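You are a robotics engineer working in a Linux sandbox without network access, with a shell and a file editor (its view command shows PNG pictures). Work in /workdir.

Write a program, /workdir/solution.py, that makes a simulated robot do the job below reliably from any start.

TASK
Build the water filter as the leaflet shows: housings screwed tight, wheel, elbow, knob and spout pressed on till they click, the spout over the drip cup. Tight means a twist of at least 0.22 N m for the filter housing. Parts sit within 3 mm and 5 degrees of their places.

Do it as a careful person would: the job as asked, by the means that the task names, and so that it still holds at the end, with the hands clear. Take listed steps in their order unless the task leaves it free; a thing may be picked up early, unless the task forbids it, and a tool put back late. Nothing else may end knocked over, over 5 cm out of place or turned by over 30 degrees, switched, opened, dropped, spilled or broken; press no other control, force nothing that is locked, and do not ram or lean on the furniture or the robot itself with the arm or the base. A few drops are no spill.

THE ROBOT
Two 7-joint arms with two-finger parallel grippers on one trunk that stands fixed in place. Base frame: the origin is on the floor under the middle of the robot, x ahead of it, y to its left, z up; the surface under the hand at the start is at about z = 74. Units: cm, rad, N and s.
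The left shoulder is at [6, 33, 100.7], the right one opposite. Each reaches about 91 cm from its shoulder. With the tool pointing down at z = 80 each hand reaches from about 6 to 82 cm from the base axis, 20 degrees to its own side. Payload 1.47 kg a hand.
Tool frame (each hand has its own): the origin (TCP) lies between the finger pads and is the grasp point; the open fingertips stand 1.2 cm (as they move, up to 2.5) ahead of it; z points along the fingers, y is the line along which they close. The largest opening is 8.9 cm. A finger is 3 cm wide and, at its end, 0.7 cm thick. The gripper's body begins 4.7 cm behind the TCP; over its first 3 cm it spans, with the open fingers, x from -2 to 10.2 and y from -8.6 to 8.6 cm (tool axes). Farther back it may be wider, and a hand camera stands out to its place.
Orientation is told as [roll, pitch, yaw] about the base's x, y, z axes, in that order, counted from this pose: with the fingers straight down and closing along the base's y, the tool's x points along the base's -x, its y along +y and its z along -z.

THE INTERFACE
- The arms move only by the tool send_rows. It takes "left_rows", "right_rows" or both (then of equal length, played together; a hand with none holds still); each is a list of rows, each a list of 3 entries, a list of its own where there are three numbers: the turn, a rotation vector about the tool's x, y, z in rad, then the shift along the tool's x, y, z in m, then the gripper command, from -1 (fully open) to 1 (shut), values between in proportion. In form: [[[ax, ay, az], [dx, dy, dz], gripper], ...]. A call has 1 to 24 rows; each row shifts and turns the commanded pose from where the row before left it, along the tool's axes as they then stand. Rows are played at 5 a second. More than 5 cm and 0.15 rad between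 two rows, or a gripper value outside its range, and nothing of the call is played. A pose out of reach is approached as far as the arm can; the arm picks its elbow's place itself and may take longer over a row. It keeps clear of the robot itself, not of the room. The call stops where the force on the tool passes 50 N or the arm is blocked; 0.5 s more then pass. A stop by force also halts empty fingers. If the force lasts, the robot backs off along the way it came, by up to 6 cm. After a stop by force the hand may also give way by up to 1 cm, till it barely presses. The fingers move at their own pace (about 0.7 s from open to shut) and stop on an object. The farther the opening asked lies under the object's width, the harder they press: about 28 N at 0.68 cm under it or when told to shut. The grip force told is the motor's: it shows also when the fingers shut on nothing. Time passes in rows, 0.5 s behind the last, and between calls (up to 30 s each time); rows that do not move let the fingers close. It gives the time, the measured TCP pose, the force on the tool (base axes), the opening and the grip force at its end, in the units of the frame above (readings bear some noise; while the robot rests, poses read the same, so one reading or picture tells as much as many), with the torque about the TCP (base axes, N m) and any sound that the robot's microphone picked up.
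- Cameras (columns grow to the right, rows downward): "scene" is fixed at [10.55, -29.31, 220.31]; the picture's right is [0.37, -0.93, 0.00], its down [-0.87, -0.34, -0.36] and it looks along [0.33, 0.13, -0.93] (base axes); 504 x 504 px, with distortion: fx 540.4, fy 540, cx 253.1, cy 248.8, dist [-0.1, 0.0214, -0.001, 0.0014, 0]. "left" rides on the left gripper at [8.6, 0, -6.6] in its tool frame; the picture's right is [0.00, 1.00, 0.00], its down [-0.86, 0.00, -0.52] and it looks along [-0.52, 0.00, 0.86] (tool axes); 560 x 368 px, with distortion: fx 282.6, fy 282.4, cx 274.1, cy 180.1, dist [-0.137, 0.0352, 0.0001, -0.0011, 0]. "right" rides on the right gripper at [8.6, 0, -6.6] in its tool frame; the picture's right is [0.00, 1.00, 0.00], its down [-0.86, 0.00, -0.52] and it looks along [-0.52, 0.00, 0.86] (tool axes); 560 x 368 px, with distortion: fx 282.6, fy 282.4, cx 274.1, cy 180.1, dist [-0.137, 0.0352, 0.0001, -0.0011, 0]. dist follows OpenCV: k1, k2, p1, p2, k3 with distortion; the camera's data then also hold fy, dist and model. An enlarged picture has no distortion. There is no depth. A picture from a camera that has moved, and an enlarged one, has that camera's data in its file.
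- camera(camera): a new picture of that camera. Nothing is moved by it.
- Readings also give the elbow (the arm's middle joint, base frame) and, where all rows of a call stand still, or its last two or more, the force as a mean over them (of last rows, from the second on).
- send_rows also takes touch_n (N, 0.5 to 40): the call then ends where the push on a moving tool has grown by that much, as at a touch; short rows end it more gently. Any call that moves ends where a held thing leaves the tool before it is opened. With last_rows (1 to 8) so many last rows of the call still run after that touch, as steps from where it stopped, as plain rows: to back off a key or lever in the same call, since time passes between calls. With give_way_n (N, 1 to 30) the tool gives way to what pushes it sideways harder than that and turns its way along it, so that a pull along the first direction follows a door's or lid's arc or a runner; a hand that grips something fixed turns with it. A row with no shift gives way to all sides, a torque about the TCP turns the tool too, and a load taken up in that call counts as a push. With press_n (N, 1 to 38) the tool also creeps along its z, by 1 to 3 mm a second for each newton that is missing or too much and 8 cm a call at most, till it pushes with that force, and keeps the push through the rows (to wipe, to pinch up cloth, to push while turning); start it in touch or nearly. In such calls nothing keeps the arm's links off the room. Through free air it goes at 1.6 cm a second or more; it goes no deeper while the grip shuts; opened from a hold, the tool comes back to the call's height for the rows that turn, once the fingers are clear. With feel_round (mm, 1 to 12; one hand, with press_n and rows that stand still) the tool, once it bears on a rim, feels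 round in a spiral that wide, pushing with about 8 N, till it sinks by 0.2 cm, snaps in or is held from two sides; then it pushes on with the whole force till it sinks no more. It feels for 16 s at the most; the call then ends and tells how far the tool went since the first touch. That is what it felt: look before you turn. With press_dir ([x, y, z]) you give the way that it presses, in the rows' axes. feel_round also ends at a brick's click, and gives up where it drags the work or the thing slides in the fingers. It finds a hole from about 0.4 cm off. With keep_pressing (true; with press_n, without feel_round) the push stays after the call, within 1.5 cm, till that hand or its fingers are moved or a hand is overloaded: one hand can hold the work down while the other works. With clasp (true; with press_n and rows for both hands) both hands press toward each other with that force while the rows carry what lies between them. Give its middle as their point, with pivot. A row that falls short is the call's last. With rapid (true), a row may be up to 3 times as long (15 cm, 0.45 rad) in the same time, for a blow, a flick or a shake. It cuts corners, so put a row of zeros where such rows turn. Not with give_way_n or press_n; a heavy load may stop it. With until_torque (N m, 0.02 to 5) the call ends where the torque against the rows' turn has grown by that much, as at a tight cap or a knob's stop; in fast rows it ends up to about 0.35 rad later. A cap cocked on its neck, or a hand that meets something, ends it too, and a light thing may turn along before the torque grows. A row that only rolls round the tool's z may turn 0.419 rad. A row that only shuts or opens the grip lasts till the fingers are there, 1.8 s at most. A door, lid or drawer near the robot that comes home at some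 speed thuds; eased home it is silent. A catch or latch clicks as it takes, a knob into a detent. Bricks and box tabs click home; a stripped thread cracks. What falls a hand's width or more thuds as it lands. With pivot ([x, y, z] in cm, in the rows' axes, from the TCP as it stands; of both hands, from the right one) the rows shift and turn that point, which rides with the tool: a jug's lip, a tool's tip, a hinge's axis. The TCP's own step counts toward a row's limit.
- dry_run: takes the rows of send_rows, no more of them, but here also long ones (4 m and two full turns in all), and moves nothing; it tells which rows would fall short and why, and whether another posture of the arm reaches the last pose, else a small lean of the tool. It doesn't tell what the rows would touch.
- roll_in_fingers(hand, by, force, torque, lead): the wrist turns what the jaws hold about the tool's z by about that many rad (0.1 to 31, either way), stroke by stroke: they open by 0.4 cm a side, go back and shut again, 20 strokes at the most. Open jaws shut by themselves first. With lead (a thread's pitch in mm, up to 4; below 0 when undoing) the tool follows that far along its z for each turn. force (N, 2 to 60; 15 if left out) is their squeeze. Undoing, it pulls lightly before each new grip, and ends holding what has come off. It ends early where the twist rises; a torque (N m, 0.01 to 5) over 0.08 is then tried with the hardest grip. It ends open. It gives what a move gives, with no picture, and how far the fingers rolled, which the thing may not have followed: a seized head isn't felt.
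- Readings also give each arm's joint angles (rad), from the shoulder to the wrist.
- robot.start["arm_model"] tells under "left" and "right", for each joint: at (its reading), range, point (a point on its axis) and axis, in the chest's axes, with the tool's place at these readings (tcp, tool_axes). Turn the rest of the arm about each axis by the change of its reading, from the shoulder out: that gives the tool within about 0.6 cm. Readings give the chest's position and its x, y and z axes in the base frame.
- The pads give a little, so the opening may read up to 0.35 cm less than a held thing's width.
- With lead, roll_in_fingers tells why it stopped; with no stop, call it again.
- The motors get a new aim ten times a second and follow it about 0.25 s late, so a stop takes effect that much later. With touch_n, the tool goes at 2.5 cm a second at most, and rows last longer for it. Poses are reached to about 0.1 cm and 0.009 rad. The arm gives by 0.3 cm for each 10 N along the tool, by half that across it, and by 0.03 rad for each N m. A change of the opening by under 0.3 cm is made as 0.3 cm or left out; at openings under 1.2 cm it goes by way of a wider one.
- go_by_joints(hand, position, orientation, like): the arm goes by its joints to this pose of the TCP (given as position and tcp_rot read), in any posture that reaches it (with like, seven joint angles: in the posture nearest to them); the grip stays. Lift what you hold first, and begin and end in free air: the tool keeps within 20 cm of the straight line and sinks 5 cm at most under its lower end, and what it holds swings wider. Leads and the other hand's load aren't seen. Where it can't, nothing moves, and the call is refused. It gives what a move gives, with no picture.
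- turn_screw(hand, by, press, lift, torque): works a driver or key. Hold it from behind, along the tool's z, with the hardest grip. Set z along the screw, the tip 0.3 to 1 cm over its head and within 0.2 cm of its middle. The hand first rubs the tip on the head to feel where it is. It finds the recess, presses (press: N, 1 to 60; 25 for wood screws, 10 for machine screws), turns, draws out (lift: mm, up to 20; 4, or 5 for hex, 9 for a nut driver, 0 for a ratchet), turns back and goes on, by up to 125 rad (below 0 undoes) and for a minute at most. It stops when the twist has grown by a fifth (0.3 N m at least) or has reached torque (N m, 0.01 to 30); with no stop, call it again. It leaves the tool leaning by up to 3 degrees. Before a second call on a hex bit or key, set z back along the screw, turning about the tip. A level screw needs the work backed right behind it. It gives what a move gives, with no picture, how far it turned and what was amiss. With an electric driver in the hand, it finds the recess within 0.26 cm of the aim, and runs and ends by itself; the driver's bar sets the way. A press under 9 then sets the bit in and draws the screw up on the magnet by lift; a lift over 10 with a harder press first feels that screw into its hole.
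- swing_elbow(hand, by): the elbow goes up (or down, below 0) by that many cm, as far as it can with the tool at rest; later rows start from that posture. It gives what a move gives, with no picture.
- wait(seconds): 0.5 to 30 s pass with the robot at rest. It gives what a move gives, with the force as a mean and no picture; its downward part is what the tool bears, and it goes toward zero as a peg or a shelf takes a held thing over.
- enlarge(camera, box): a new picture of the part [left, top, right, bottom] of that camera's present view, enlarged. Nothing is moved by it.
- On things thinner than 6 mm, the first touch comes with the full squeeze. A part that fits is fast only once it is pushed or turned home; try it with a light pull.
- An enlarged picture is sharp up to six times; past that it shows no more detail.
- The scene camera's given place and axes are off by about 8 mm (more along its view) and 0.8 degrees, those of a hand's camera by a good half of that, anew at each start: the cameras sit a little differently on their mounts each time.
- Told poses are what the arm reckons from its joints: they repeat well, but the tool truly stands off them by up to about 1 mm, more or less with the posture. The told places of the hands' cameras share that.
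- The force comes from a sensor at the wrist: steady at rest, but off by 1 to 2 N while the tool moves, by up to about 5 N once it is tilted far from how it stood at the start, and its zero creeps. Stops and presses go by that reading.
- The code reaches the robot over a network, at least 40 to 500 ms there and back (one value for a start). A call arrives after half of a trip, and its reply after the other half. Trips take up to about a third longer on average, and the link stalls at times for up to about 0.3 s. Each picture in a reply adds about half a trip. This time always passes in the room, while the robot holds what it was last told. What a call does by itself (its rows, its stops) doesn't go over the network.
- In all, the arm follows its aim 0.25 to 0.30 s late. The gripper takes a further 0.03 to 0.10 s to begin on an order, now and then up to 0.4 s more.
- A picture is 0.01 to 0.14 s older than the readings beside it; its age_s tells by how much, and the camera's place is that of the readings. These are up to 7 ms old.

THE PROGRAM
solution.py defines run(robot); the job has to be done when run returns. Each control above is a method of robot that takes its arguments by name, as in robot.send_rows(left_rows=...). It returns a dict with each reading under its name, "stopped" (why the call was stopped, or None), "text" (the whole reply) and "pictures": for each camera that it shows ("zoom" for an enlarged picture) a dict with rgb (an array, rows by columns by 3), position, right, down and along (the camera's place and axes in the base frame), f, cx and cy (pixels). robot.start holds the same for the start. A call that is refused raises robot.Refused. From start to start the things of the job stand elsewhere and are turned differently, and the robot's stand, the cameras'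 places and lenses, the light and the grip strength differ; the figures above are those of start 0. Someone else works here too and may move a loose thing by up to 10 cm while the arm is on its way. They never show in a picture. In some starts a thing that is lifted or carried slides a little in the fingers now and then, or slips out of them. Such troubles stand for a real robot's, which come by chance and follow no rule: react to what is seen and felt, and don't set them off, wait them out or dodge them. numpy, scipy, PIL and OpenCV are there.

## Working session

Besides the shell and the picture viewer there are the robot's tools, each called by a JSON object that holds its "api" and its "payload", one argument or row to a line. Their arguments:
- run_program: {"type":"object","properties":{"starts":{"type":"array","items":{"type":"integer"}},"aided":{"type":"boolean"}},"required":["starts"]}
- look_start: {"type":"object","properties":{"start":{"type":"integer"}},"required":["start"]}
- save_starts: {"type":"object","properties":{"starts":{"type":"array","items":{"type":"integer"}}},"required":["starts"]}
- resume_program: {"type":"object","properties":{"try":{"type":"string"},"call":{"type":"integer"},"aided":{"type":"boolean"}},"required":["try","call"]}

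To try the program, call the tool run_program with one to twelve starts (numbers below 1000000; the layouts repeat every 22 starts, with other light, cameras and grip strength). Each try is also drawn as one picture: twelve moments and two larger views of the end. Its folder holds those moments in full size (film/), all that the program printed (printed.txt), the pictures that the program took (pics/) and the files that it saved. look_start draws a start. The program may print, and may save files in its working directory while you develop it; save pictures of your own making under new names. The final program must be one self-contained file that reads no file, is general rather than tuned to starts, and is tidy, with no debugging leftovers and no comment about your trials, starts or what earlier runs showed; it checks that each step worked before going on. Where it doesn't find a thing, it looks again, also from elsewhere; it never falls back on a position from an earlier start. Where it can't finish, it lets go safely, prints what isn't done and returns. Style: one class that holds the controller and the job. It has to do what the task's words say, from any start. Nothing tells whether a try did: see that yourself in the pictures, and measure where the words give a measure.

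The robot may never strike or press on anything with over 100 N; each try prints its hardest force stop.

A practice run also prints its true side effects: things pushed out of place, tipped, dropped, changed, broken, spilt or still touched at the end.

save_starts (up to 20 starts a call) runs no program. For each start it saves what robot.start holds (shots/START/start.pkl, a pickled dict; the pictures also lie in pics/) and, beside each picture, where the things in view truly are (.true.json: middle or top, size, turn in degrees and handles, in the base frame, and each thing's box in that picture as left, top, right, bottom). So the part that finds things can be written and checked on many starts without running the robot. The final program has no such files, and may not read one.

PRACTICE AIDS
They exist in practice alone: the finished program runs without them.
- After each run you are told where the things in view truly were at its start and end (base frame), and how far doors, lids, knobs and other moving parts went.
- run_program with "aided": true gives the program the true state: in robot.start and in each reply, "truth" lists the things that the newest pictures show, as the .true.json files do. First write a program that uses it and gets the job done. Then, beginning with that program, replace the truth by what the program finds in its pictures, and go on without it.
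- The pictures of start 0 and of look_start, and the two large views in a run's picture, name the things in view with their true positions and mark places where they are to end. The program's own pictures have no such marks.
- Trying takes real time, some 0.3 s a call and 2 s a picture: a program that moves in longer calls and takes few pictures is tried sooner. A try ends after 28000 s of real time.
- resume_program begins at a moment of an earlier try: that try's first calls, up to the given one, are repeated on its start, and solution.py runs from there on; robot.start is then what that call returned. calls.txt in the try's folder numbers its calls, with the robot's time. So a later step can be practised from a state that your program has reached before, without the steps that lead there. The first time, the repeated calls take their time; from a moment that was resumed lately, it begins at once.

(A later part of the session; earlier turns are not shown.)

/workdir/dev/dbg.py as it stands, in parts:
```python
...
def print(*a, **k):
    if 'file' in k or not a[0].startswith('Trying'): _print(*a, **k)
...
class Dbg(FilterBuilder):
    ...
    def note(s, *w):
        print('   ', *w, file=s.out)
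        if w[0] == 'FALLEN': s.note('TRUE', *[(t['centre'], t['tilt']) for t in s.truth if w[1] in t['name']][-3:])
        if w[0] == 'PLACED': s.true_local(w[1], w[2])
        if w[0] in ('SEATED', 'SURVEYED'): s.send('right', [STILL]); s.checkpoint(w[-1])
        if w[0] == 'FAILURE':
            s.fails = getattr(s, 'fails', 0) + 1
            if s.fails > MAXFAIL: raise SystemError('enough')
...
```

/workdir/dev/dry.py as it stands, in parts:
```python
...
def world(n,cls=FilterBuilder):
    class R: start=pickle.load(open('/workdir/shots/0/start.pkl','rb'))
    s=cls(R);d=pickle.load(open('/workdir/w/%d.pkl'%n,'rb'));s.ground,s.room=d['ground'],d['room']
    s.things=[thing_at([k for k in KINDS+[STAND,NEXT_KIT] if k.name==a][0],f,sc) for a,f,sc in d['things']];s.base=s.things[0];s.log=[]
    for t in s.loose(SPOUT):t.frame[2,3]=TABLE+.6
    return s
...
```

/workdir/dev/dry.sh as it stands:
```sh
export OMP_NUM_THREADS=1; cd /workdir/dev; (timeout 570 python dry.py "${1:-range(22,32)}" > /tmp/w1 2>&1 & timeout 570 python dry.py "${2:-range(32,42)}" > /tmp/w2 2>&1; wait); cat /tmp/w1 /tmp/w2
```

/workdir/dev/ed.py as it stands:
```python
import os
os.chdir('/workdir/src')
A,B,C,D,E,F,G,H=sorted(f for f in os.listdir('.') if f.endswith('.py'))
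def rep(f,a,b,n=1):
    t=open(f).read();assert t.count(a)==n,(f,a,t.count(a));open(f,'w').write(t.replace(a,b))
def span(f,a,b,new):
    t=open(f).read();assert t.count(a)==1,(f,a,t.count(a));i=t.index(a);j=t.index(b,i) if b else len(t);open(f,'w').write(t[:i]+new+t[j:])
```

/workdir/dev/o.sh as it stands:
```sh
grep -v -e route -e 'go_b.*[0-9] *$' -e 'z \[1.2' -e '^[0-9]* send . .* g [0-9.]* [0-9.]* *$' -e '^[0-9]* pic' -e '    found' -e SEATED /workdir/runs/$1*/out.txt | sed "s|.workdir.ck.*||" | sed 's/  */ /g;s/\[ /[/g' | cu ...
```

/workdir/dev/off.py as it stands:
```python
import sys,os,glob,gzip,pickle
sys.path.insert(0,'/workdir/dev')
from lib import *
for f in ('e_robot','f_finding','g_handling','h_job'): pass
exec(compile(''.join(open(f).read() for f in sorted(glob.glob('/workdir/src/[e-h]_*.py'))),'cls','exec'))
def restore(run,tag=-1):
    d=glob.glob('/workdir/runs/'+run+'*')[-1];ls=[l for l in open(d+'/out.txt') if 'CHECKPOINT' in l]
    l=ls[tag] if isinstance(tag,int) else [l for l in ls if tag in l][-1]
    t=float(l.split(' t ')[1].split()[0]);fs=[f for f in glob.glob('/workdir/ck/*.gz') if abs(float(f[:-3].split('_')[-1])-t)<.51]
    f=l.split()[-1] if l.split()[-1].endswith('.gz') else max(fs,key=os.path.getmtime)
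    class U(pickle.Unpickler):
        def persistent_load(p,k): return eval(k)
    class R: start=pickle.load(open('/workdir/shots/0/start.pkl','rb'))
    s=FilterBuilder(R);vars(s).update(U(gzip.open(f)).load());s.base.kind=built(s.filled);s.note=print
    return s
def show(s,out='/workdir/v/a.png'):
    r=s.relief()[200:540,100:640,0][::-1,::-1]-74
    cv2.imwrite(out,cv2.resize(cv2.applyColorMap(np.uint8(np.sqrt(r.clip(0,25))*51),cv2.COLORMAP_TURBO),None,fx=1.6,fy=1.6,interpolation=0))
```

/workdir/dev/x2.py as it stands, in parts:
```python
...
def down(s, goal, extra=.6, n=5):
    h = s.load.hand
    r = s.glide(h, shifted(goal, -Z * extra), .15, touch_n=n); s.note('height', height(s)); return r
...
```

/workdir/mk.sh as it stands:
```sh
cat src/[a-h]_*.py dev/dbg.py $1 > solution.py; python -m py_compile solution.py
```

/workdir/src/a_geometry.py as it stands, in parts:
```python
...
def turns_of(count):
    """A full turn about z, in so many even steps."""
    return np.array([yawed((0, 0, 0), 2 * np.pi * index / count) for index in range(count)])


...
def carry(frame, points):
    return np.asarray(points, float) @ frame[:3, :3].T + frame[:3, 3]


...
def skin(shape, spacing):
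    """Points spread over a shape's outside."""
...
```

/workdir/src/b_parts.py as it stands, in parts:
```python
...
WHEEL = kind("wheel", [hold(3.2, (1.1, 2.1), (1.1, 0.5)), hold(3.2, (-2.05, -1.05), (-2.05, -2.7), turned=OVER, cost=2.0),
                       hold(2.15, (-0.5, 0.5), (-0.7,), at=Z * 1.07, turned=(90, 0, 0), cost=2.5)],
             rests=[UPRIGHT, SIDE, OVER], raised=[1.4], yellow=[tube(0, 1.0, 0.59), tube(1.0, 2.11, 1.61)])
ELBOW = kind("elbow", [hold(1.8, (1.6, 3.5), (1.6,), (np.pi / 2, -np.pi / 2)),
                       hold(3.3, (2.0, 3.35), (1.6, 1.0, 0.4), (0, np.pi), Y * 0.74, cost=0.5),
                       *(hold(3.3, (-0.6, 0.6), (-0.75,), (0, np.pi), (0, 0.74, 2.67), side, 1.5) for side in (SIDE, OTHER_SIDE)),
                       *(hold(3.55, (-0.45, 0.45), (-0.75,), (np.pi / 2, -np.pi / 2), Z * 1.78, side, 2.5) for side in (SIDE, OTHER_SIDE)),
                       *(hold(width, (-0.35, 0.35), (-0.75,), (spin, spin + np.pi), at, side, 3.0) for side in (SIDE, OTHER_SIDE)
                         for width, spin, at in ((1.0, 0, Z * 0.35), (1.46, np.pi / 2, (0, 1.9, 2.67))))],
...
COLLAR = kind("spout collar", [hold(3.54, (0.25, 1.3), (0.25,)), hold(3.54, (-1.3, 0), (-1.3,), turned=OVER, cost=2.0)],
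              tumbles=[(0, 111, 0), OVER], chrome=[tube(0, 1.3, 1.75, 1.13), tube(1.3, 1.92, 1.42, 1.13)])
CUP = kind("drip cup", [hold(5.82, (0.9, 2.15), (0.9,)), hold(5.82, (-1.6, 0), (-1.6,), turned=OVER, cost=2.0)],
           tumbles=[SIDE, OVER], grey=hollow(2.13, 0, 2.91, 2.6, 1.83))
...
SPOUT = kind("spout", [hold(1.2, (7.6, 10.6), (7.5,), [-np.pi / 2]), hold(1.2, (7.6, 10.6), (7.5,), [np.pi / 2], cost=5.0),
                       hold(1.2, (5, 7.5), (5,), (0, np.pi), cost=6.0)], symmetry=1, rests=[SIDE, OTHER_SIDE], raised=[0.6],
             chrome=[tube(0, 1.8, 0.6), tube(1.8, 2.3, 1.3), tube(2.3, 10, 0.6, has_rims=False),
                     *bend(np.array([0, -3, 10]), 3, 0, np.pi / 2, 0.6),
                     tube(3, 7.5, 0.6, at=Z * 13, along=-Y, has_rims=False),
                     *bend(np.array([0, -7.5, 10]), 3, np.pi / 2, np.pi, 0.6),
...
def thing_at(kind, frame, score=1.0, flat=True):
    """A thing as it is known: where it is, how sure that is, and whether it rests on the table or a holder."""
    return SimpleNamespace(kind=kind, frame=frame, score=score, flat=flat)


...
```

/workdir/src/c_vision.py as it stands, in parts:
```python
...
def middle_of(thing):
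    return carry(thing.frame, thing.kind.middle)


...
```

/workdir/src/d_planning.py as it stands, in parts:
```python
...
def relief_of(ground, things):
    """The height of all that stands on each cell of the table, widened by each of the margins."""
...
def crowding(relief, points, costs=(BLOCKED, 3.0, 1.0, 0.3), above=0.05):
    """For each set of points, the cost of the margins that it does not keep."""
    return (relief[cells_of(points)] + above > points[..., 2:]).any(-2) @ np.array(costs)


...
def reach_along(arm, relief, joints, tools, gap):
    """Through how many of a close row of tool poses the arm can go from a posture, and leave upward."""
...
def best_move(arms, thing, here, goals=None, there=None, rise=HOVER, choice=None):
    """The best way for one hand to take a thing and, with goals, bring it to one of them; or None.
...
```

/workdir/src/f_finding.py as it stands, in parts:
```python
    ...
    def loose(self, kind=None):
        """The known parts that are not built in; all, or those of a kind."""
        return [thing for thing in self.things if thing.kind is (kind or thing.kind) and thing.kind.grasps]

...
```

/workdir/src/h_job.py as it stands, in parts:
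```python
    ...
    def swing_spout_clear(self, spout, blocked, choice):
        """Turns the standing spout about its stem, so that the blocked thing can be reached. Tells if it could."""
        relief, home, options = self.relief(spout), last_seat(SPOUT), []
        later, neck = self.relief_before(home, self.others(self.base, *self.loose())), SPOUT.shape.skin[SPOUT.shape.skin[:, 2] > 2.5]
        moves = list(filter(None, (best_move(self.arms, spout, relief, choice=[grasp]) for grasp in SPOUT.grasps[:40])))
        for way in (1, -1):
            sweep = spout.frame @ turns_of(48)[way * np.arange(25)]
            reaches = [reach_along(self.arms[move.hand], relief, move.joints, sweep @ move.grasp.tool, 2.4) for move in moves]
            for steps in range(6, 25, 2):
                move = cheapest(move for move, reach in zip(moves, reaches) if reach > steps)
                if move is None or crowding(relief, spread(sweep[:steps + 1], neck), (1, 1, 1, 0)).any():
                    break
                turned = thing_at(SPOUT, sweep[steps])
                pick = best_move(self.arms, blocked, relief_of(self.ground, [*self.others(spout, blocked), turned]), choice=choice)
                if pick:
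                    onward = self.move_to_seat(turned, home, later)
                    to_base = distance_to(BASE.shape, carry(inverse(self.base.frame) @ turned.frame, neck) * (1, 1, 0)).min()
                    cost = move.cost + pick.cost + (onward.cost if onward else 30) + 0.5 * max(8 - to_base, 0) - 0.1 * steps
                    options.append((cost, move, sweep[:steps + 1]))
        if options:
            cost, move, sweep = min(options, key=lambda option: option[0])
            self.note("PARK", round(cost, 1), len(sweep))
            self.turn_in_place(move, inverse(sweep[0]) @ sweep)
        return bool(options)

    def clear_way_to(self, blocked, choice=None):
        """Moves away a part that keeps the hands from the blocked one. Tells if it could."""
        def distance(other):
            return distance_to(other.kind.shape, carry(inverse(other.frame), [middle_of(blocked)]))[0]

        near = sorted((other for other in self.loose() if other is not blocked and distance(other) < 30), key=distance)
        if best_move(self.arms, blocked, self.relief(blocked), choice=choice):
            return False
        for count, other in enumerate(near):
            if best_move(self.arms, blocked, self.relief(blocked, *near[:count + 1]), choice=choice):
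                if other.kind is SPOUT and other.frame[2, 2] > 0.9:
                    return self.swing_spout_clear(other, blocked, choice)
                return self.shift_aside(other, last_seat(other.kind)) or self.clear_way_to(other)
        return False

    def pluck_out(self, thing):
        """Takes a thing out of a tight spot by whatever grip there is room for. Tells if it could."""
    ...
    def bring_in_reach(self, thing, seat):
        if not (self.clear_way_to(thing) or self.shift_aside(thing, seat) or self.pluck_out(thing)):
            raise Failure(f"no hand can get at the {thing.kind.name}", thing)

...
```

View /workdir/v/a.png

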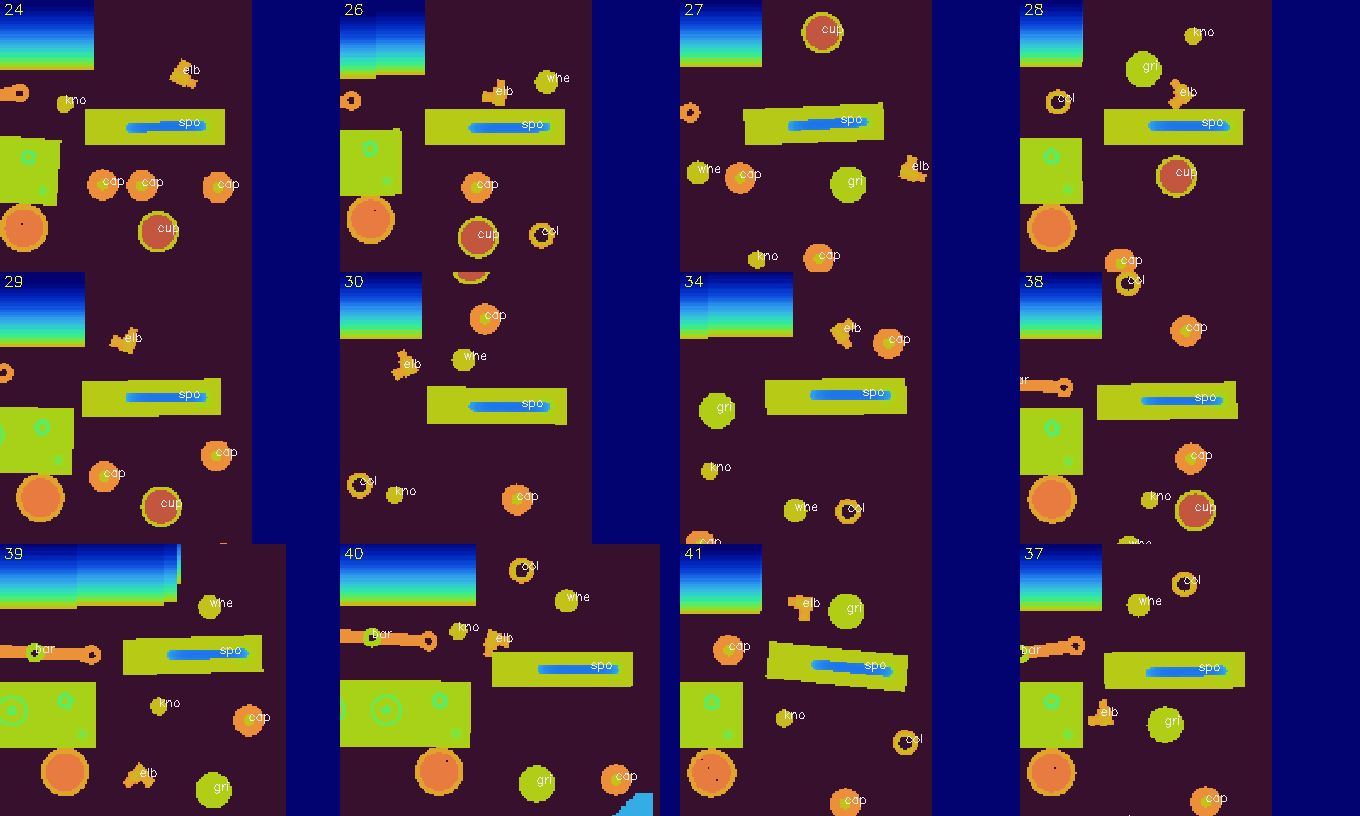

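```bash
cd /workdir/dev && cat > d1.py <<'EOF'
from dry import *
for n,kind in ((24,ELBOW),(26,ELBOW),(27,ELBOW),(28,ELBOW),(29,ELBOW),(30,CUP),(38,COLLAR),(39,WHEEL),(41,ELBOW)):
  s=world(n,Dry);sp=s.loose(SPOUT)[0];b=s.loose(kind)[0]
  keep=[t for t in s.things if not t.kind.grasps]
  neck=SPOUT.shape.skin[SPOUT.shape.skin[:, 2] > 2.5];r=relief_of(s.ground,keep)
  def c(things,ch=None):
    m=best_move(s.arms,b,relief_of(s.ground,keep+things),choice=ch);return '%3.0f'%m.cost if m else '  -'
  print(n,kind.name,middle_of(b)[:2].round(),'none',c([]),'turns',*[('  x' if crowding(r,carry(sp.frame@t,neck),(1,1,1,0)) else c([thing_at(SPOUT,sp.frame@t)])) for t in turns_of(24)[np.arange(-9,10)]])
  moves=list(filter(None,(best_move(s.arms,sp,r,choice=[g]) for g in SPOUT.grasps)))
  for way in (1,-1):
    sweep=sp.frame@turns_of(48)[way*np.arange(25)]
    R=[(reach_along(s.arms[m.hand],r,m.joints,sweep@m.grasp.tool,2.4)*7.5-7.5,round(m.cost)) for m in moves];print('   ',way,sorted(R)[-4:])
EOF
python d1.py | sed 's/np.float64//g'
```

```text
24 elbow [ 79. -39.] none   4 turns   x   -   -   -   -   -   -   -   -   -   -   -   -   -   -   -   -   -   x
    1 [(75.0, 4), (75.0, 8), (75.0, 8), (75.0, 9)]
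    -1 [(60.0, 11), (60.0, 12), (112.5, 10), (112.5, 11)]
26 elbow [ 76. -35.] none   8 turns   x   9  12   -   -   -   -   -   -   -   -   9   9   9   9   8   8   x   x
    1 [(75.0, 4), (75.0, 8), (75.0, 8), (75.0, 9)]
    -1 [(22.5, 7), (22.5, 7), (37.5, 6), (45.0, 6)]
27 elbow [ 65. -46.] none   4 turns   -   -   -   -   -   -   -   8   -   -   -   -   -   -   -   -   -   -   -
    1 [(75.0, 4), (75.0, 8), (75.0, 8), (75.0, 9)]
    -1 [(112.5, 8), (127.5, 8), (142.5, 5), (150.0, 8)]
28 elbow [ 76. -36.] none   - turns   x   -   -   -   -   -   -   -   -   -   -   -   -   -   -   -   -   -   x
    1 [(75.0, 4), (75.0, 8), (75.0, 8), (75.0, 9)]
    -1 [(22.5, 2), (22.5, 7), (37.5, 6), (37.5, 6)]
29 elbow [ 80. -31.] none   4 turns   x   4   4   4   4   4  11   -   -   -   5   5   4   4   4   4   4   4   x
    1 [(75.0, 4), (75.0, 8), (75.0, 8), (75.0, 9)]
    -1 [(60.0, 11), (60.0, 11), (112.5, 10), (112.5, 11)]
30 drip cup [ 91. -32.] none   3 turns   x   x   8  10   -   -   -   -   -   -   -   -   -   -  10   9   9   9   x
    1 [(75.0, 4), (75.0, 8), (75.0, 8), (75.0, 9)]
    -1 [(22.5, 7), (22.5, 7), (45.0, 6), (52.5, 6)]
38 spout collar [ 88. -28.] none  10 turns   x  13   -   -   -   -   -   -   -   -   -   -   -   -   -   -   -   -   x
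    1 [(75.0, 4), (75.0, 8), (75.0, 8), (75.0, 9)]
    -1 [(60.0, 9), (60.0, 9), (112.5, 8), (112.5, 9)]
39 wheel [ 81. -43.] none   2 turns   x   x   -   -   -   -   -   -   -   -   -   -   -   -   -   -   5   x   x
    1 [(67.5, 4), (67.5, 8), (67.5, 8), (67.5, 9)]
    -1 [(7.5, 9), (15.0, 6), (15.0, 6), (15.0, 7)]
41 elbow [ 81. -30.] none   5 turns   x   x   5   5   5   5   6  16   -   -  11   6   6   5   5   5   5   5   x
    1 [(75.0, 8), (75.0, 8), (82.5, 4), (82.5, 9)]
    -1 [(15.0, 7), (15.0, 7), (30.0, 6), (37.5, 6)]
```

```bash
cd /workdir/dev && cat > e1.py <<'EOF'
from ed import *
rep(H,'for grasp in SPOUT.grasps[:40])))','for grasp in SPOUT.grasps)))')
rep(H,'''    def clear_way_to(self, blocked, choice=None):
        """Moves away a part that keeps the hands from the blocked one. Tells if it could."""''','''    def clear_way_to(self, blocked, choice=None, lay_down=False):
        """Moves away a part that keeps the hands from the blocked one. Tells if it could.

        The spout is only turned in its stand, unless it is to be laid down.
        """''')
rep(H,'if other.kind is SPOUT and other.frame[2, 2] > 0.9:','if other.kind is SPOUT and other.frame[2, 2] > 0.9 and not lay_down:')
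rep(H,'''or self.pluck_out(thing)):''','''or self.pluck_out(thing)
                or self.clear_way_to(thing, lay_down=True)):''')
EOF
python e1.py; sh dry.sh "[24,26,27,28,29]" "[30,34,38,39,41]"
```

```text
24 33s [12, 21] barL2/30>(45,2,t0) housL3/45 housL5/15>(37,-12,t90) housL3/60 spouR2/45TURN60 ROUGHelboR8/30>(41,-1,t90) elboR4/15 elboL2/15 gridR1/15>(44,-0,t0) spouR2/15
26 35s [11, 21] barL2/30>(54,3,t0) housL2/60 housL3/60 housL3/60 spouR2/45TURN60 elboR9/0>(46,-1,t90) elboR4/15 elboL2/15 wheeR9/30 spouR2/30
27 25s [24, 21] housR3/45 housL6/33 ROUGHelboR10/30>(44,7,t90) elboL3/0 elboR3/15 spouR1/15
28 30s [12, 21] barL1/15>(39,-13,t0) housL2/60 housL8/33>(50,3,t90) housL3/60 spouR2/45TURN60 ROUGHelboR9/0>(46,1,t90) elboL5/60 elboL3/15 cupR12/30 gridR1/15>(44,0,t0) spouR2/30
29 20s [11, 21] barL2/30>(44,-1,t0) ringL0/0>(52,11,t0) cartL2/45 capR4/45 housL3/60 housL9/30 spouR2/45TURN60 elboR5/45 elboL2/15 spouR1/15
30 15s [24, 21] housL3/45 elboR4/0 elboL2/15 spouR4/60TURN75 cupR11/45 spouR2/30
34 33s [24, 21] spouR2/45TURN60 capR5/60 housL3/45 housL6/30 elboR3/15>(46,10,t90) elboL3/0 elboL8/90 spouR2/30
38 43s [12, 21] barR1/0>(44,-1,t0) housL2/60 housL3/60 housL6/15 elboR3/0>(46,1,t90) elboL5/60 elboL3/15 spouR10/30>(50,-8,t90) collR11/60 gridR3/30>(41,-9,t0) spouR9/60 spouL2/30
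39 30s [11, 21] housL9/30 housL6/15>(48,4,t90) housL2/60 elboR4/15 elboL2/15 spouR2/45TURN60 ROUGHwheeR10/15>(44,1,t0) spouR2/30
41 40s [12, 21] barL1/15>(46,-6,t0) capR3/45 housL6/47>(48,7,t90) housL3/60 spouR2/45TURN60 elboR6/15>(46,1,t90) elboL5/60 elboL3/15 spouR2/45TURN-60 spouR2/45TURN60 gridR1/15>(44,0,t0) spouR2/45
```

```bash
cd /workdir && python - <<'EOF'
t=open('dev/dbg.py').read()
t=t.replace("        print('   ', *w, file=s.out)\n","        if w[0] == 'SEATS' and (w[2] is None or w[2] > .4): return\n        print('   ', *w, file=s.out)\n")
open('dev/dbg.py','w').write(t)
EOF
rm -f ck/*; sh mk.sh dev/x0.py; cp -r src /tmp/src_033; du -sh runs; df -h /workdir | tail -1
```

```text
2.5G	runs
/dev/vda        252G  4.0G   78G   5% /
```

{"api": "run_program", "payload": {
  "starts": [24,26,27,28,38,39,40,22],
  "aided": true
}}

```text
start 24: the program ran to its end; ended at 1407 s after 548 calls; force stops 0; side effects: wf spout is still touched; picture: runs/033_start24/film.png
truly, at the start (base frame, cm): water filter base middle [62.2, -2.8, 76.4], turned -94.0 degrees; sealing ring middle [54.4, 35.5, 75.4], turned 90.0 degrees; sediment cartridge middle [34.9, 24.6, 77.5], turned -12.0 degrees; cartridge cap middle [62.9, -27.4, 75.1], turned -177.0 degrees; sealing ring middle [54.4, 28.0, 75.4], turned 90.0 degrees; carbon cartridge middle [48.5, 10.9, 77.5], turned 78.0 degrees; cartridge cap middle [62.8, -33.3, 75.1], turned 180.0 degrees; sealing ring middle [54.4, 20.5, 75.4], turned 90.0 degrees; mineral cartridge middle [43.9, 36.6, 77.5], turned -96.0 degrees; cartridge cap middle [62.5, -44.4, 75.1], turned -147.0 degrees; top bar middle [75.7, -7.0, 75.4], turned -86.0 degrees; spout collar middle [48.0, -5.6, 75.0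], turned 178.0 degrees; drip cup middle [56.0, -35.4, 75.1], turned 94.0 degrees; drip grid middle [41.2, -41.4, 75.3], turned 150.0 degrees; filter housing middle [85.2, 24.1, 76.7], turned 6.0 degrees; filter housing middle [86.6, 37.0, 76.7], turned 155.0 degrees
truly, at the end (base frame, cm): water filter base middle [62.2, -2.7, 76.4], turned -94.0 degrees; sealing ring middle [66.4, -0.5, 77.0], turned -47.0 degrees; sediment cartridge middle [67.1, 7.8, 80.3], turned -166.0 degrees; sealing ring middle [67.1, 7.8, 77.0], turned -78.0 degrees; carbon cartridge middle [66.6, -0.5, 80.3], turned -31.0 degrees; sealing ring middle [65.9, -8.8, 77.0], turned 98.0 degrees; mineral cartridge middle [65.9, -8.8, 80.3], turned -69.0 degrees; top bar middle [66.5, -0.5, 88.1], turned 86.0 degrees; spout collar middle [48.0, -5.6, 75.0], turned 178.0 degrees; drip cup middle [56.0, -35.4, 75.1], turned 94.0 degrees; drip grid middle [41.2, -41.4, 75.3], turned 150.0 degrees; filter housing middle [67.1, 7.8, 82.7], turned 81.0 degrees; filter housing middle [66.0, -8.8, 82.7], turned 71.0 degrees; filter housing middle [66.5, -0.5, 82.7], turned -148.0 degrees; month wheel middle [47.2, -18.7, 75.1], turned -27.0 degrees; inlet elbow middle [79.1, -39.7, 74.8], turned -26.0 degrees

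start 26: the program ran to its end; ended at 1310 s after 525 calls; force stops 0; side effects: wf spout is still touched; picture: runs/033_start26/film.png
truly, at the start (base frame, cm): water filter base middle [62.6, -3.3, 76.4], turned -90.0 degrees; sealing ring middle [56.6, 37.1, 75.4], turned 112.0 degrees; sediment cartridge middle [48.6, 21.8, 77.5], turned 25.0 degrees; cartridge cap middle [42.9, -22.6, 75.1], turned 18.0 degrees; sealing ring middle [59.4, 30.1, 75.4], turned 112.0 degrees; carbon cartridge middle [42.3, 12.5, 77.5], turned 78.0 degrees; cartridge cap middle [62.6, -32.6, 75.1], turned -172.0 degrees; sealing ring middle [62.1, 23.1, 75.4], turned 112.0 degrees; mineral cartridge middle [73.0, 24.5, 77.5], turned -175.0 degrees; cartridge cap middle [37.8, -42.3, 75.1], turned -89.0 degrees; top bar middle [74.7, -5.8, 75.4], turned -86.0 degrees; spout collar middle [55.7, -42.0, 75.0], turned -35.0 degrees; drip cup middle [55.2, -32.4, 75.1], turned -81.0 degrees; drip grid middle [46.8, -36.2, 75.3], turned -136.0 degrees; filter housing middle [82.9, 23.5, 76.7], turned -5.0 degrees; filter housing middle [78.8, 35.7, 76.7], turned 22.0 degrees
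truly, at the end (base frame, cm): water filter base middle [62.5, -3.2, 76.4], turned -89.0 degrees; sealing ring middle [66.5, 7.7, 77.0], turned -22.0 degrees; sediment cartridge middle [66.6, 7.7, 80.3], turned -92.0 degrees; sealing ring middle [66.6, -9.0, 77.0], turned 172.0 degrees; carbon cartridge middle [66.7, -0.6, 80.3], turned -27.0 degrees; sealing ring middle [66.7, -0.6, 77.0], turned -39.0 degrees; mineral cartridge middle [66.7, -9.0, 80.3], turned -175.0 degrees; cartridge cap middle [66.7, -8.9, 84.1], turned 136.0 degrees; top bar middle [66.6, -0.7, 88.1], turned 90.0 degrees; spout collar middle [55.7, -42.0, 75.0], turned -35.0 degrees; drip cup middle [55.2, -32.4, 75.1], turned -81.0 degrees; drip grid middle [46.8, -36.2, 75.3], turned -136.0 degrees; filter housing middle [66.7, -8.9, 82.7], turned 82.0 degrees; filter housing middle [66.6, -0.6, 82.7], turned 84.0 degrees; filter housing middle [66.5, 7.7, 82.7], turned 78.0 degrees; month wheel middle [78.0, -42.8, 75.1], turned 155.0 degrees

start 27: the program ran to its end; ended at 1526 s after 660 calls; force stops 0; side effects: none; picture: runs/033_start27/film.png
truly, at the start (base frame, cm): water filter base middle [48.1, 0.7, 76.4], turned 176.0 degrees; sealing ring middle [55.5, 31.5, 75.4], turned 90.0 degrees; sediment cartridge middle [41.5, 26.2, 77.5], turned -103.0 degrees; cartridge cap middle [47.4, -17.8, 75.1], turned -156.0 degrees; sealing ring middle [55.5, 24.0, 75.4], turned 90.0 degrees; carbon cartridge middle [46.8, 17.0, 77.5], turned 91.0 degrees; cartridge cap middle [52.0, -32.7, 75.1], turned -168.0 degrees; sealing ring middle [55.5, 16.5, 75.4], turned 90.0 degrees; mineral cartridge middle [62.9, 21.1, 77.5], turned 116.0 degrees; cartridge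 cap middle [64.0, -21.5, 75.1], turned 43.0 degrees; top bar middle [73.4, -5.8, 75.4], turned -92.0 degrees; spout collar middle [35.4, -34.8, 75.0], turned 66.0 degrees; drip cup middle [85.1, -33.4, 75.1], turned -178.0 degrees; drip grid middle [63.0, -37.2, 75.3], turned -55.0 degrees; filter housing middle [66.7, 33.7, 76.7], turned -96.0 degrees; filter housing middle [89.0, 29.1, 76.7], turned -88.0 degrees
truly, at the end (base frame, cm): water filter base middle [48.1, 0.7, 76.4], turned 176.0 degrees; sealing ring middle [58.6, -4.2, 77.0], turned -135.0 degrees; sediment cartridge middle [58.6, -4.1, 80.3], turned 48.0 degrees; cartridge cap middle [58.7, -4.2, 84.1], turned 22.0 degrees; sealing ring middle [50.3, -3.6, 77.0], turned -126.0 degrees; carbon cartridge middle [50.3, -3.6, 80.3], turned -107.0 degrees; cartridge cap middle [42.1, -3.1, 84.1], turned -37.0 degrees; sealing ring middle [42.1, -3.0, 77.0], turned -110.0 degrees; mineral cartridge middle [42.1, -3.1, 80.3], turned -94.0 degrees; cartridge cap middle [50.4, -3.5, 84.1], turned 159.0 degrees; top bar middle [73.4, -5.8, 75.4], turned -92.0 degrees; drip cup middle [85.1, -33.4, 75.1], turned -178.0 degrees; drip grid middle [63.0, -37.2, 75.3], turned -55.0 degrees; filter housing middle [66.7, 33.7, 76.7], turned -96.0 degrees; filter housing middle [89.0, 29.1, 76.7], turned -88.0 degrees; filter housing middle [58.6, -4.1, 83.3], turned 101.0 degrees

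start 28: the program ran to its end; ended at 1539 s after 622 calls; force stops 0; side effects: wf spout is still touched; picture: runs/033_start28/film.png
truly, at the start (base frame, cm): water filter base middle [61.4, -3.5, 76.4], turned -90.0 degrees; sealing ring middle [55.3, 36.2, 75.4], turned 62.0 degrees; sediment cartridge middle [74.0, 20.5, 77.5], turned -141.0 degrees; cartridge cap middle [46.9, -18.7, 75.1], turned -56.0 degrees; sealing ring middle [51.8, 29.6, 75.4], turned 62.0 degrees; carbon cartridge middle [63.0, 31.4, 77.5], turned -159.0 degrees; cartridge cap middle [42.5, -27.4, 75.1], turned 124.0 degrees; sealing ring middle [48.2, 22.9, 75.4], turned 62.0 degrees; mineral cartridge middle [38.0, 35.5, 77.5], turned 40.0 degrees; cartridge cap middle [51.5, -26.9, 75.1], turned -110.0 degrees; top bar middle [73.9, 3.8, 75.4], turned -99.0 degrees; spout collar middle [74.9, -18.0, 75.0], turned 73.0 degrees; drip cup middle [64.1, -35.4, 75.1], turned 90.0 degrees; drip grid middle [79.8, -30.6, 75.3], turned -81.0 degrees; filter housing middle [89.5, 27.2, 76.7], turned -163.0 degrees; filter housing middle [75.3, 31.7, 76.7], turned 36.0 degrees
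truly, at the end (base frame, cm): water filter base middle [61.3, -3.5, 76.4], turned -90.0 degrees; sealing ring middle [65.4, 7.3, 77.0], turned -75.0 degrees; sediment cartridge middle [65.4, 7.2, 80.3], turned 99.0 degrees; cartridge cap middle [65.4, 7.2, 84.1], turned -146.0 degrees; sealing ring middle [65.4, -1.0, 77.0], turned -58.0 degrees; carbon cartridge middle [65.4, -1.0, 80.3], turned 82.0 degrees; sealing ring middle [65.4, -9.3, 77.0], turned 79.0 degrees; mineral cartridge middle [65.5, -9.3, 80.3], turned 70.0 degrees; top bar middle [65.4, -1.0, 88.1], turned -90.0 degrees; spout collar middle [74.9, -18.0, 75.0], turned 73.0 degrees; drip cup middle [64.1, -35.4, 75.1], turned 90.0 degrees; drip grid middle [79.8, -30.6, 75.3], turned -81.0 degrees; filter housing middle [65.5, -9.3, 82.7], turned 102.0 degrees; filter housing middle [65.4, 7.3, 82.7], turned 74.0 degrees; filter housing middle [65.4, -1.0, 82.7], turned -151.0 degrees; month wheel middle [49.1, -6.6, 75.1], turned -22.0 degrees

start 38: the program ran to its end; ended at 1407 s after 610 calls; force stops 0; side effects: none; picture: runs/033_start38/film.png
truly, at the start (base frame, cm): water filter base middle [61.4, -3.5, 76.4], turned -90.0 degrees; sealing ring middle [55.9, 35.8, 75.4], turned 96.0 degrees; sediment cartridge middle [46.7, 25.7, 77.5], turned -172.0 degrees; cartridge cap middle [45.6, -21.6, 75.1], turned 37.0 degrees; sealing ring middle [56.7, 28.4, 75.4], turned 96.0 degrees; carbon cartridge middle [44.3, 7.4, 77.5], turned -143.0 degrees; cartridge cap middle [62.5, -37.4, 75.1], turned 173.0 degrees; sealing ring middle [57.5, 20.9, 75.4], turned 96.0 degrees; mineral cartridge middle [66.7, 24.2, 77.5], turned -71.0 degrees; cartridge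 cap middle [81.2, -36.7, 75.1], turned -125.0 degrees; top bar middle [73.4, -10.5, 75.4], turned -93.0 degrees; spout collar middle [88.0, -28.2, 75.0], turned -15.0 degrees; drip cup middle [54.9, -38.0, 75.1], turned -3.0 degrees; drip grid middle [45.6, -47.0, 75.3], turned 8.0 degrees; filter housing middle [68.3, 33.6, 76.7], turned -3.0 degrees; filter housing middle [82.4, 29.9, 76.7], turned 101.0 degrees
truly, at the end (base frame, cm): water filter base middle [61.3, -3.5, 76.4], turned -90.0 degrees; sealing ring middle [65.4, 7.3, 77.0], turned -35.0 degrees; sediment cartridge middle [65.5, 7.4, 80.3], turned 67.0 degrees; cartridge cap middle [65.5, 7.4, 84.1], turned -127.0 degrees; sealing ring middle [65.5, -0.9, 77.0], turned -23.0 degrees; carbon cartridge middle [65.5, -0.9, 80.3], turned 127.0 degrees; cartridge cap middle [65.5, -0.9, 84.1], turned 172.0 degrees; sealing ring middle [65.4, -9.3, 77.0], turned 95.0 degrees; mineral cartridge middle [65.5, -9.2, 80.3], turned -11.0 degrees; cartridge cap middle [65.5, -9.3, 84.1], turned 10.0 degrees; top bar middle [65.5, -0.9, 88.1], turned -90.0 degrees; spout collar middle [66.9, -17.1, 77.8], turned 4.0 degrees; drip cup middle [56.5, -17.1, 75.9], turned 146.0 degrees; drip grid middle [56.5, -17.1, 76.5], turned -82.0 degrees; filter housing middle [65.4, 7.3, 82.7], turned 74.0 degrees; filter housing middle [65.4, -9.3, 82.7], turned 157.0 degrees
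The water filter is built.

start 39: the program ran to its end; ended at 1466 s after 616 calls; force stops 0; side effects: wf spout is still touched; picture: runs/033_start39/film.png
truly, at the start (base frame, cm): water filter base middle [61.4, -8.5, 76.4], turned -90.0 degrees; sealing ring middle [46.6, 30.4, 75.4], turned 86.0 degrees; sediment cartridge middle [79.4, 18.1, 77.5], turned -137.0 degrees; cartridge cap middle [45.6, -31.2, 75.1], turned 41.0 degrees; sealing ring middle [46.0, 23.0, 75.4], turned 86.0 degrees; carbon cartridge middle [62.0, 14.4, 77.5], turned 9.0 degrees; cartridge cap middle [46.3, -42.1, 75.1], turned 129.0 degrees; sealing ring middle [45.4, 15.5, 75.4], turned 86.0 degrees; mineral cartridge middle [35.5, 26.6, 77.5], turned -94.0 degrees; cartridge cap middle [64.1, -49.0, 75.1], turned -51.0 degrees; top bar middle [74.0, -17.6, 75.4], turned -92.0 degrees; spout collar middle [37.1, -13.6, 75.0], turned -167.0 degrees; drip cup middle [46.2, -9.0, 75.1], turned -58.0 degrees; drip grid middle [53.9, -43.7, 75.3], turned 101.0 degrees; filter housing middle [80.4, 10.1, 76.7], turned -172.0 degrees; filter housing middle [85.8, 31.8, 76.7], turned -95.0 degrees
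truly, at the end (base frame, cm): water filter base middle [61.3, -8.4, 76.4], turned -90.0 degrees; sealing ring middle [65.4, 2.3, 77.0], turned -32.0 degrees; sediment cartridge middle [65.4, 2.4, 80.3], turned 148.0 degrees; sealing ring middle [65.5, -14.3, 77.0], turned -32.0 degrees; carbon cartridge middle [65.4, -5.9, 80.3], turned 114.0 degrees; sealing ring middle [65.3, -5.9, 77.0], turned 23.0 degrees; top bar middle [65.4, -5.9, 88.1], turned -90.0 degrees; spout collar middle [37.1, -13.6, 75.0], turned -167.0 degrees; drip cup middle [46.2, -9.0, 75.1], turned -58.0 degrees; drip grid middle [53.9, -43.7, 75.3], turned 101.0 degrees; filter housing middle [65.4, -14.2, 82.7], turned 81.0 degrees; filter housing middle [65.4, -5.9, 82.7], turned -149.0 degrees; filter housing middle [65.4, 2.4, 82.7], turned 64.0 degrees; month wheel middle [80.6, -43.2, 75.1], turned 119.0 degrees; inlet elbow middle [66.1, 7.7, 78.9], turned -92.0 degrees; filter spout middle [73.8, -43.0, 81.4], turned -178.0 degrees

start 40: the program ran to its end; ended at 615 s after 300 calls; force stops 0; side effects: wf seal1 is still touched; picture: runs/033_start40/film.png
truly, at the start (base frame, cm): water filter base middle [61.4, -13.5, 76.4], turned -90.0 degrees; sealing ring middle [49.6, 27.2, 75.4], turned 105.0 degrees; sediment cartridge middle [49.3, -8.1, 77.5], turned -163.0 degrees; cartridge cap middle [47.7, -18.1, 75.1], turned -17.0 degrees; sealing ring middle [51.6, 19.9, 75.4], turned 105.0 degrees; carbon cartridge middle [73.3, 23.6, 77.5], turned 83.0 degrees; cartridge cap middle [55.3, -53.0, 75.1], turned 62.0 degrees; sealing ring middle [53.5, 12.7, 75.4], turned 105.0 degrees; mineral cartridge middle [87.2, 14.9, 77.5], turned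 14.0 degrees; cartridge cap middle [43.5, -51.9, 75.1], turned -27.0 degrees; top bar middle [75.8, -17.2, 75.4], turned -93.0 degrees; spout collar middle [85.6, -39.0, 75.0], turned 75.0 degrees; drip cup middle [42.5, -35.9, 75.1], turned 112.0 degrees; drip grid middle [54.6, -41.4, 75.3], turned -159.0 degrees; filter housing middle [36.5, 17.5, 76.7], turned 30.0 degrees; filter housing middle [63.2, 19.3, 76.7], turned -2.0 degrees
truly, at the end (base frame, cm): water filter base middle [61.4, -13.4, 76.4], turned -90.0 degrees; sealing ring middle [69.2, 0.1, 77.4], turned 92.0 degrees; sediment cartridge middle [49.3, -8.1, 77.5], turned -163.0 degrees; cartridge cap middle [47.7, -18.1, 75.1], turned -17.0 degrees; sealing ring middle [65.5, -2.1, 79.9], turned -161.0 degrees; carbon cartridge middle [73.3, 23.6, 77.5], turned 83.0 degrees; cartridge cap middle [55.3, -53.0, 75.1], turned 62.0 degrees; sealing ring middle [53.3, 13.1, 75.4], turned 105.0 degrees; mineral cartridge middle [87.2, 14.9, 77.5], turned 14.0 degrees; cartridge cap middle [43.5, -51.9, 75.1], turned -27.0 degrees; top bar middle [75.8, -17.2, 75.4], turned -93.0 degrees; spout collar middle [85.6, -39.0, 75.0], turned 75.0 degrees; drip cup middle [42.5, -35.9, 75.1], turned 112.0 degrees; drip grid middle [54.6, -41.4, 75.3], turned -159.0 degrees; filter housing middle [36.5, 17.5, 76.7], turned 30.0 degrees; filter housing middle [62.0, 27.8, 76.7], turned 34.0 degrees

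start 22: the program ran to its end; ended at 1749 s after 665 calls; force stops 0; side effects: wf spout is still touched; picture: runs/033_start22/film.png
truly, at the start (base frame, cm): water filter base middle [62.9, -14.2, 76.4], turned -86.0 degrees; sealing ring middle [47.8, 28.2, 75.4], turned 95.0 degrees; sediment cartridge middle [92.6, 25.4, 77.5], turned 107.0 degrees; cartridge cap middle [86.9, -40.4, 75.1], turned -107.0 degrees; sealing ring middle [48.5, 20.7, 75.4], turned 95.0 degrees; carbon cartridge middle [46.1, -0.8, 77.5], turned 16.0 degrees; cartridge cap middle [48.0, -47.4, 75.1], turned -41.0 degrees; sealing ring middle [49.1, 13.3, 75.4], turned 95.0 degrees; mineral cartridge middle [70.4, 26.5, 77.5], turned 25.0 degrees; cartridge cap middle [56.3, -50.3, 75.1], turned -76.0 degrees; top bar middle [75.4, -13.5, 75.4], turned -90.0 degrees; spout collar middle [47.6, -25.9, 75.0], turned -167.0 degrees; drip cup middle [40.2, -13.4, 75.1], turned 115.0 degrees; drip grid middle [86.0, -51.9, 75.3], turned 15.0 degrees; filter housing middle [65.8, 19.6, 76.7], turned 3.0 degrees; filter housing middle [70.3, 10.4, 76.7], turned 9.0 degrees
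truly, at the end (base frame, cm): water filter base middle [62.8, -14.1, 76.4], turned -86.0 degrees; sealing ring middle [67.3, -19.5, 77.0], turned -28.0 degrees; sediment cartridge middle [66.2, -3.0, 80.3], turned 7.0 degrees; sealing ring middle [66.1, -3.0, 77.0], turned 25.0 degrees; carbon cartridge middle [66.8, -11.3, 80.3], turned 125.0 degrees; sealing ring middle [66.8, -11.3, 77.0], turned 17.0 degrees; top bar middle [66.8, -11.2, 88.1], turned -86.0 degrees; spout collar middle [69.4, -27.2, 77.8], turned 18.0 degrees; drip cup middle [59.0, -28.0, 75.9], turned -151.0 degrees; drip grid middle [59.0, -28.0, 76.5], turned 49.0 degrees; filter housing middle [66.2, -3.0, 82.7], turned 87.0 degrees; filter housing middle [66.8, -11.3, 82.7], turned 82.0 degrees; filter housing middle [67.4, -19.6, 82.7], turned 146.0 degrees; month wheel middle [66.8, -11.2, 89.6], turned -95.0 degrees; inlet elbow middle [66.6, 2.4, 78.9], turned -87.0 degrees; filter spout middle [71.0, -49.5, 81.4], turned -174.0 degrees
```

```bash
cd /workdir; for n in 24 26 28 39 22; do echo == $n; grep -n -e FAILURE -e ENOUGH -e Error runs/033_start$n/out.txt | cut -c1-150; done; sh dev/o.sh 033_start24 | tail -40
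```

```text
== 24
829:    FAILURE the fingers met something on their way to the spout
863:    FAILURE the fingers met something on their way to the spout
897:    FAILURE the fingers met something on their way to the spout
931:    FAILURE the fingers met something on their way to the spout
965:    FAILURE the fingers met something on their way to the spout
1000:    FAILURE the fingers met something on their way to the spout
1034:    FAILURE the fingers met something on their way to the spout
1068:    FAILURE the fingers met something on their way to the spout
1069:    ENOUGH
== 26
744:    FAILURE the fingers did not close on the knob
830:    FAILURE the fingers met something on their way to the spout
867:    FAILURE the fingers met something on their way to the spout
904:    FAILURE the fingers met something on their way to the spout
941:    FAILURE the fingers met something on their way to the spout
978:    FAILURE the fingers met something on their way to the spout
1015:    FAILURE the fingers met something on their way to the spout
1052:    FAILURE the fingers met something on their way to the spout
1053:    ENOUGH
== 28
485:    FAILURE the right arm was stopped on its way
728:    FAILURE the filter housing did not come up
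960:    FAILURE the left arm was stopped on its way
1069:    FAILURE no hand can get at the elbow
1122:    FAILURE the fingers met something on their way to the spout
1148:    FAILURE no hand can get at the elbow
1189:    FAILURE the fingers met something on their way to the spout
1240:    FAILURE the fingers met something on their way to the spout
1241:    ENOUGH
== 39
953:    FAILURE the fingers met something on their way to the spout
977:    FAILURE no hand can get at the wheel
1017:    FAILURE the fingers met something on their way to the spout
1051:    FAILURE the fingers met something on their way to the spout
1085:    FAILURE the fingers met something on their way to the spout
1119:    FAILURE the fingers met something on their way to the spout
1153:    FAILURE the fingers met something on their way to the spout
1187:    FAILURE the fingers met something on their way to the spout
1188:    ENOUGH
== 22
1067:    FAILURE the fingers met something on their way to the spout
1107:    FAILURE the fingers met something on their way to the spout
1137:    FAILURE the fingers met something on their way to the spout
1167:    FAILURE the fingers met something on their way to the spout
1198:    FAILURE the fingers met something on their way to the spout
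1228:    FAILURE the fingers met something on their way to the spout
1259:    FAILURE the fingers met something on their way to the spout
1289:    FAILURE the fingers met something on their way to the spout
1290:    ENOUGH
 TAKE spout right cost 1.8 lean 45 w 1.2 [71.17 -42.1 74.6 ]
 refit spout [0.16 -0.2 0. ] 0.84
497 send r {'touch_n': 6} p [71.44 -41.52 86.16] F [-0.5 0.5 2.4] M [0.11 -0.04 0.01] g 3.59 0.0 stopped in row 6 (right hand): TOUCH
 FAILURE the fingers met something on their way to the spout
 refit drip cup [-0.05 0.01 0. ] 0.92
 refit drip grid [0.1 -0.01 0. ] 0.79
 refit elbow [0.02 0.02 0. ] 0.42
 FALLEN spout [70.8 -38.88 83.28] tilt 0.0 0.55 flat True reach 14
 TRUE ([48.0, -5.6, 75.0], 0)
 FALLEN spout [71.26 -38.7 83.28] tilt 0.0 0.73 flat True reach 3
 TRUE ([48.0, -5.6, 75.0], 0)
 PARK 10.1 9
 TAKE spout right cost 1.8 lean 45 w 1.2 [71.2 -42.11 74.6 ]
 refit spout [-0.05 -0.22 0. ] 0.84
514 send r {'touch_n': 6} p [71.08 -41.55 86.17] F [-1.1 0.3 2. ] M [0.14 -0.12 0.07] g 3.59 0.1 stopped in row 6 (right hand): TOUCH
 FAILURE the fingers met something on their way to the spout
 refit drip cup [0.03 -0.01 0. ] 0.91
 refit elbow [0.02 -0.05 0. ] 0.44
 FALLEN spout [67.45 -48.94 78.42] tilt 155.0 0.37 flat False reach 14
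 TRUE ([48.0, -5.6, 75.0], 0)
 FALLEN spout [71.3 -38.73 83.28] tilt 0.0 0.71 flat True reach 3
 TRUE ([48.0, -5.6, 75.0], 0)
 PARK 10.1 9
 TAKE spout right cost 1.8 lean 45 w 1.2 [71.23 -42.13 74.6 ]
 refit spout [-0.01 -0.22 0. ] 0.84
531 send r {'touch_n': 6} p [71.32 -41.59 86.13] F [-0.5 0.6 3. ] M [0.17 -0.04 0. ] g 3.59 0.0 stopped in row 6 (right hand): TOUCH
 FAILURE the fingers met something on their way to the spout
 refit drip cup [-0. 0.01 0. ] 0.9
 refit elbow [-0.03 0.02 0. ] 0.43
 FALLEN spout [71.38 -38.85 83.28] tilt 0.0 0.72 flat True reach 14
 TRUE ([48.0, -5.6, 75.0], 0)
 FALLEN spout [71.3 -38.57 83.28] tilt 0.0 0.72 flat True reach 3
 TRUE ([48.0, -5.6, 75.0], 0)
 PARK 10.1 9
 TAKE spout right cost 1.8 lean 45 w 1.2 [71.21 -41.98 74.6 ]
 refit spout [-0.05 -0.35 0. ] 0.86
548 send r {'touch_n': 6} p [71.36 -41.58 86.2 ] F [-0.7 1.1 2.2] M [0.08 -0.07 0.03] g 3.59 0.0 stopped in row 6 (right hand): TOUCH
 FAILURE the fingers met something on their way to the spout
 ENOUGH
 real 1130 s, cpu 196 s, sim 1407 s
```

```bash
cd /workdir && grep -n -e FAILURE runs/033_start38/out.txt | cut -c1-150; sh dev/o.sh 033_start38 | awk '/STAGE spout/{f=1} f' | grep -v -e ' load ' -e 'refit base' -e 'off \[' | head -80 | cut -c1-190
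```

```text
827:    FAILURE the base is not where it should be
```

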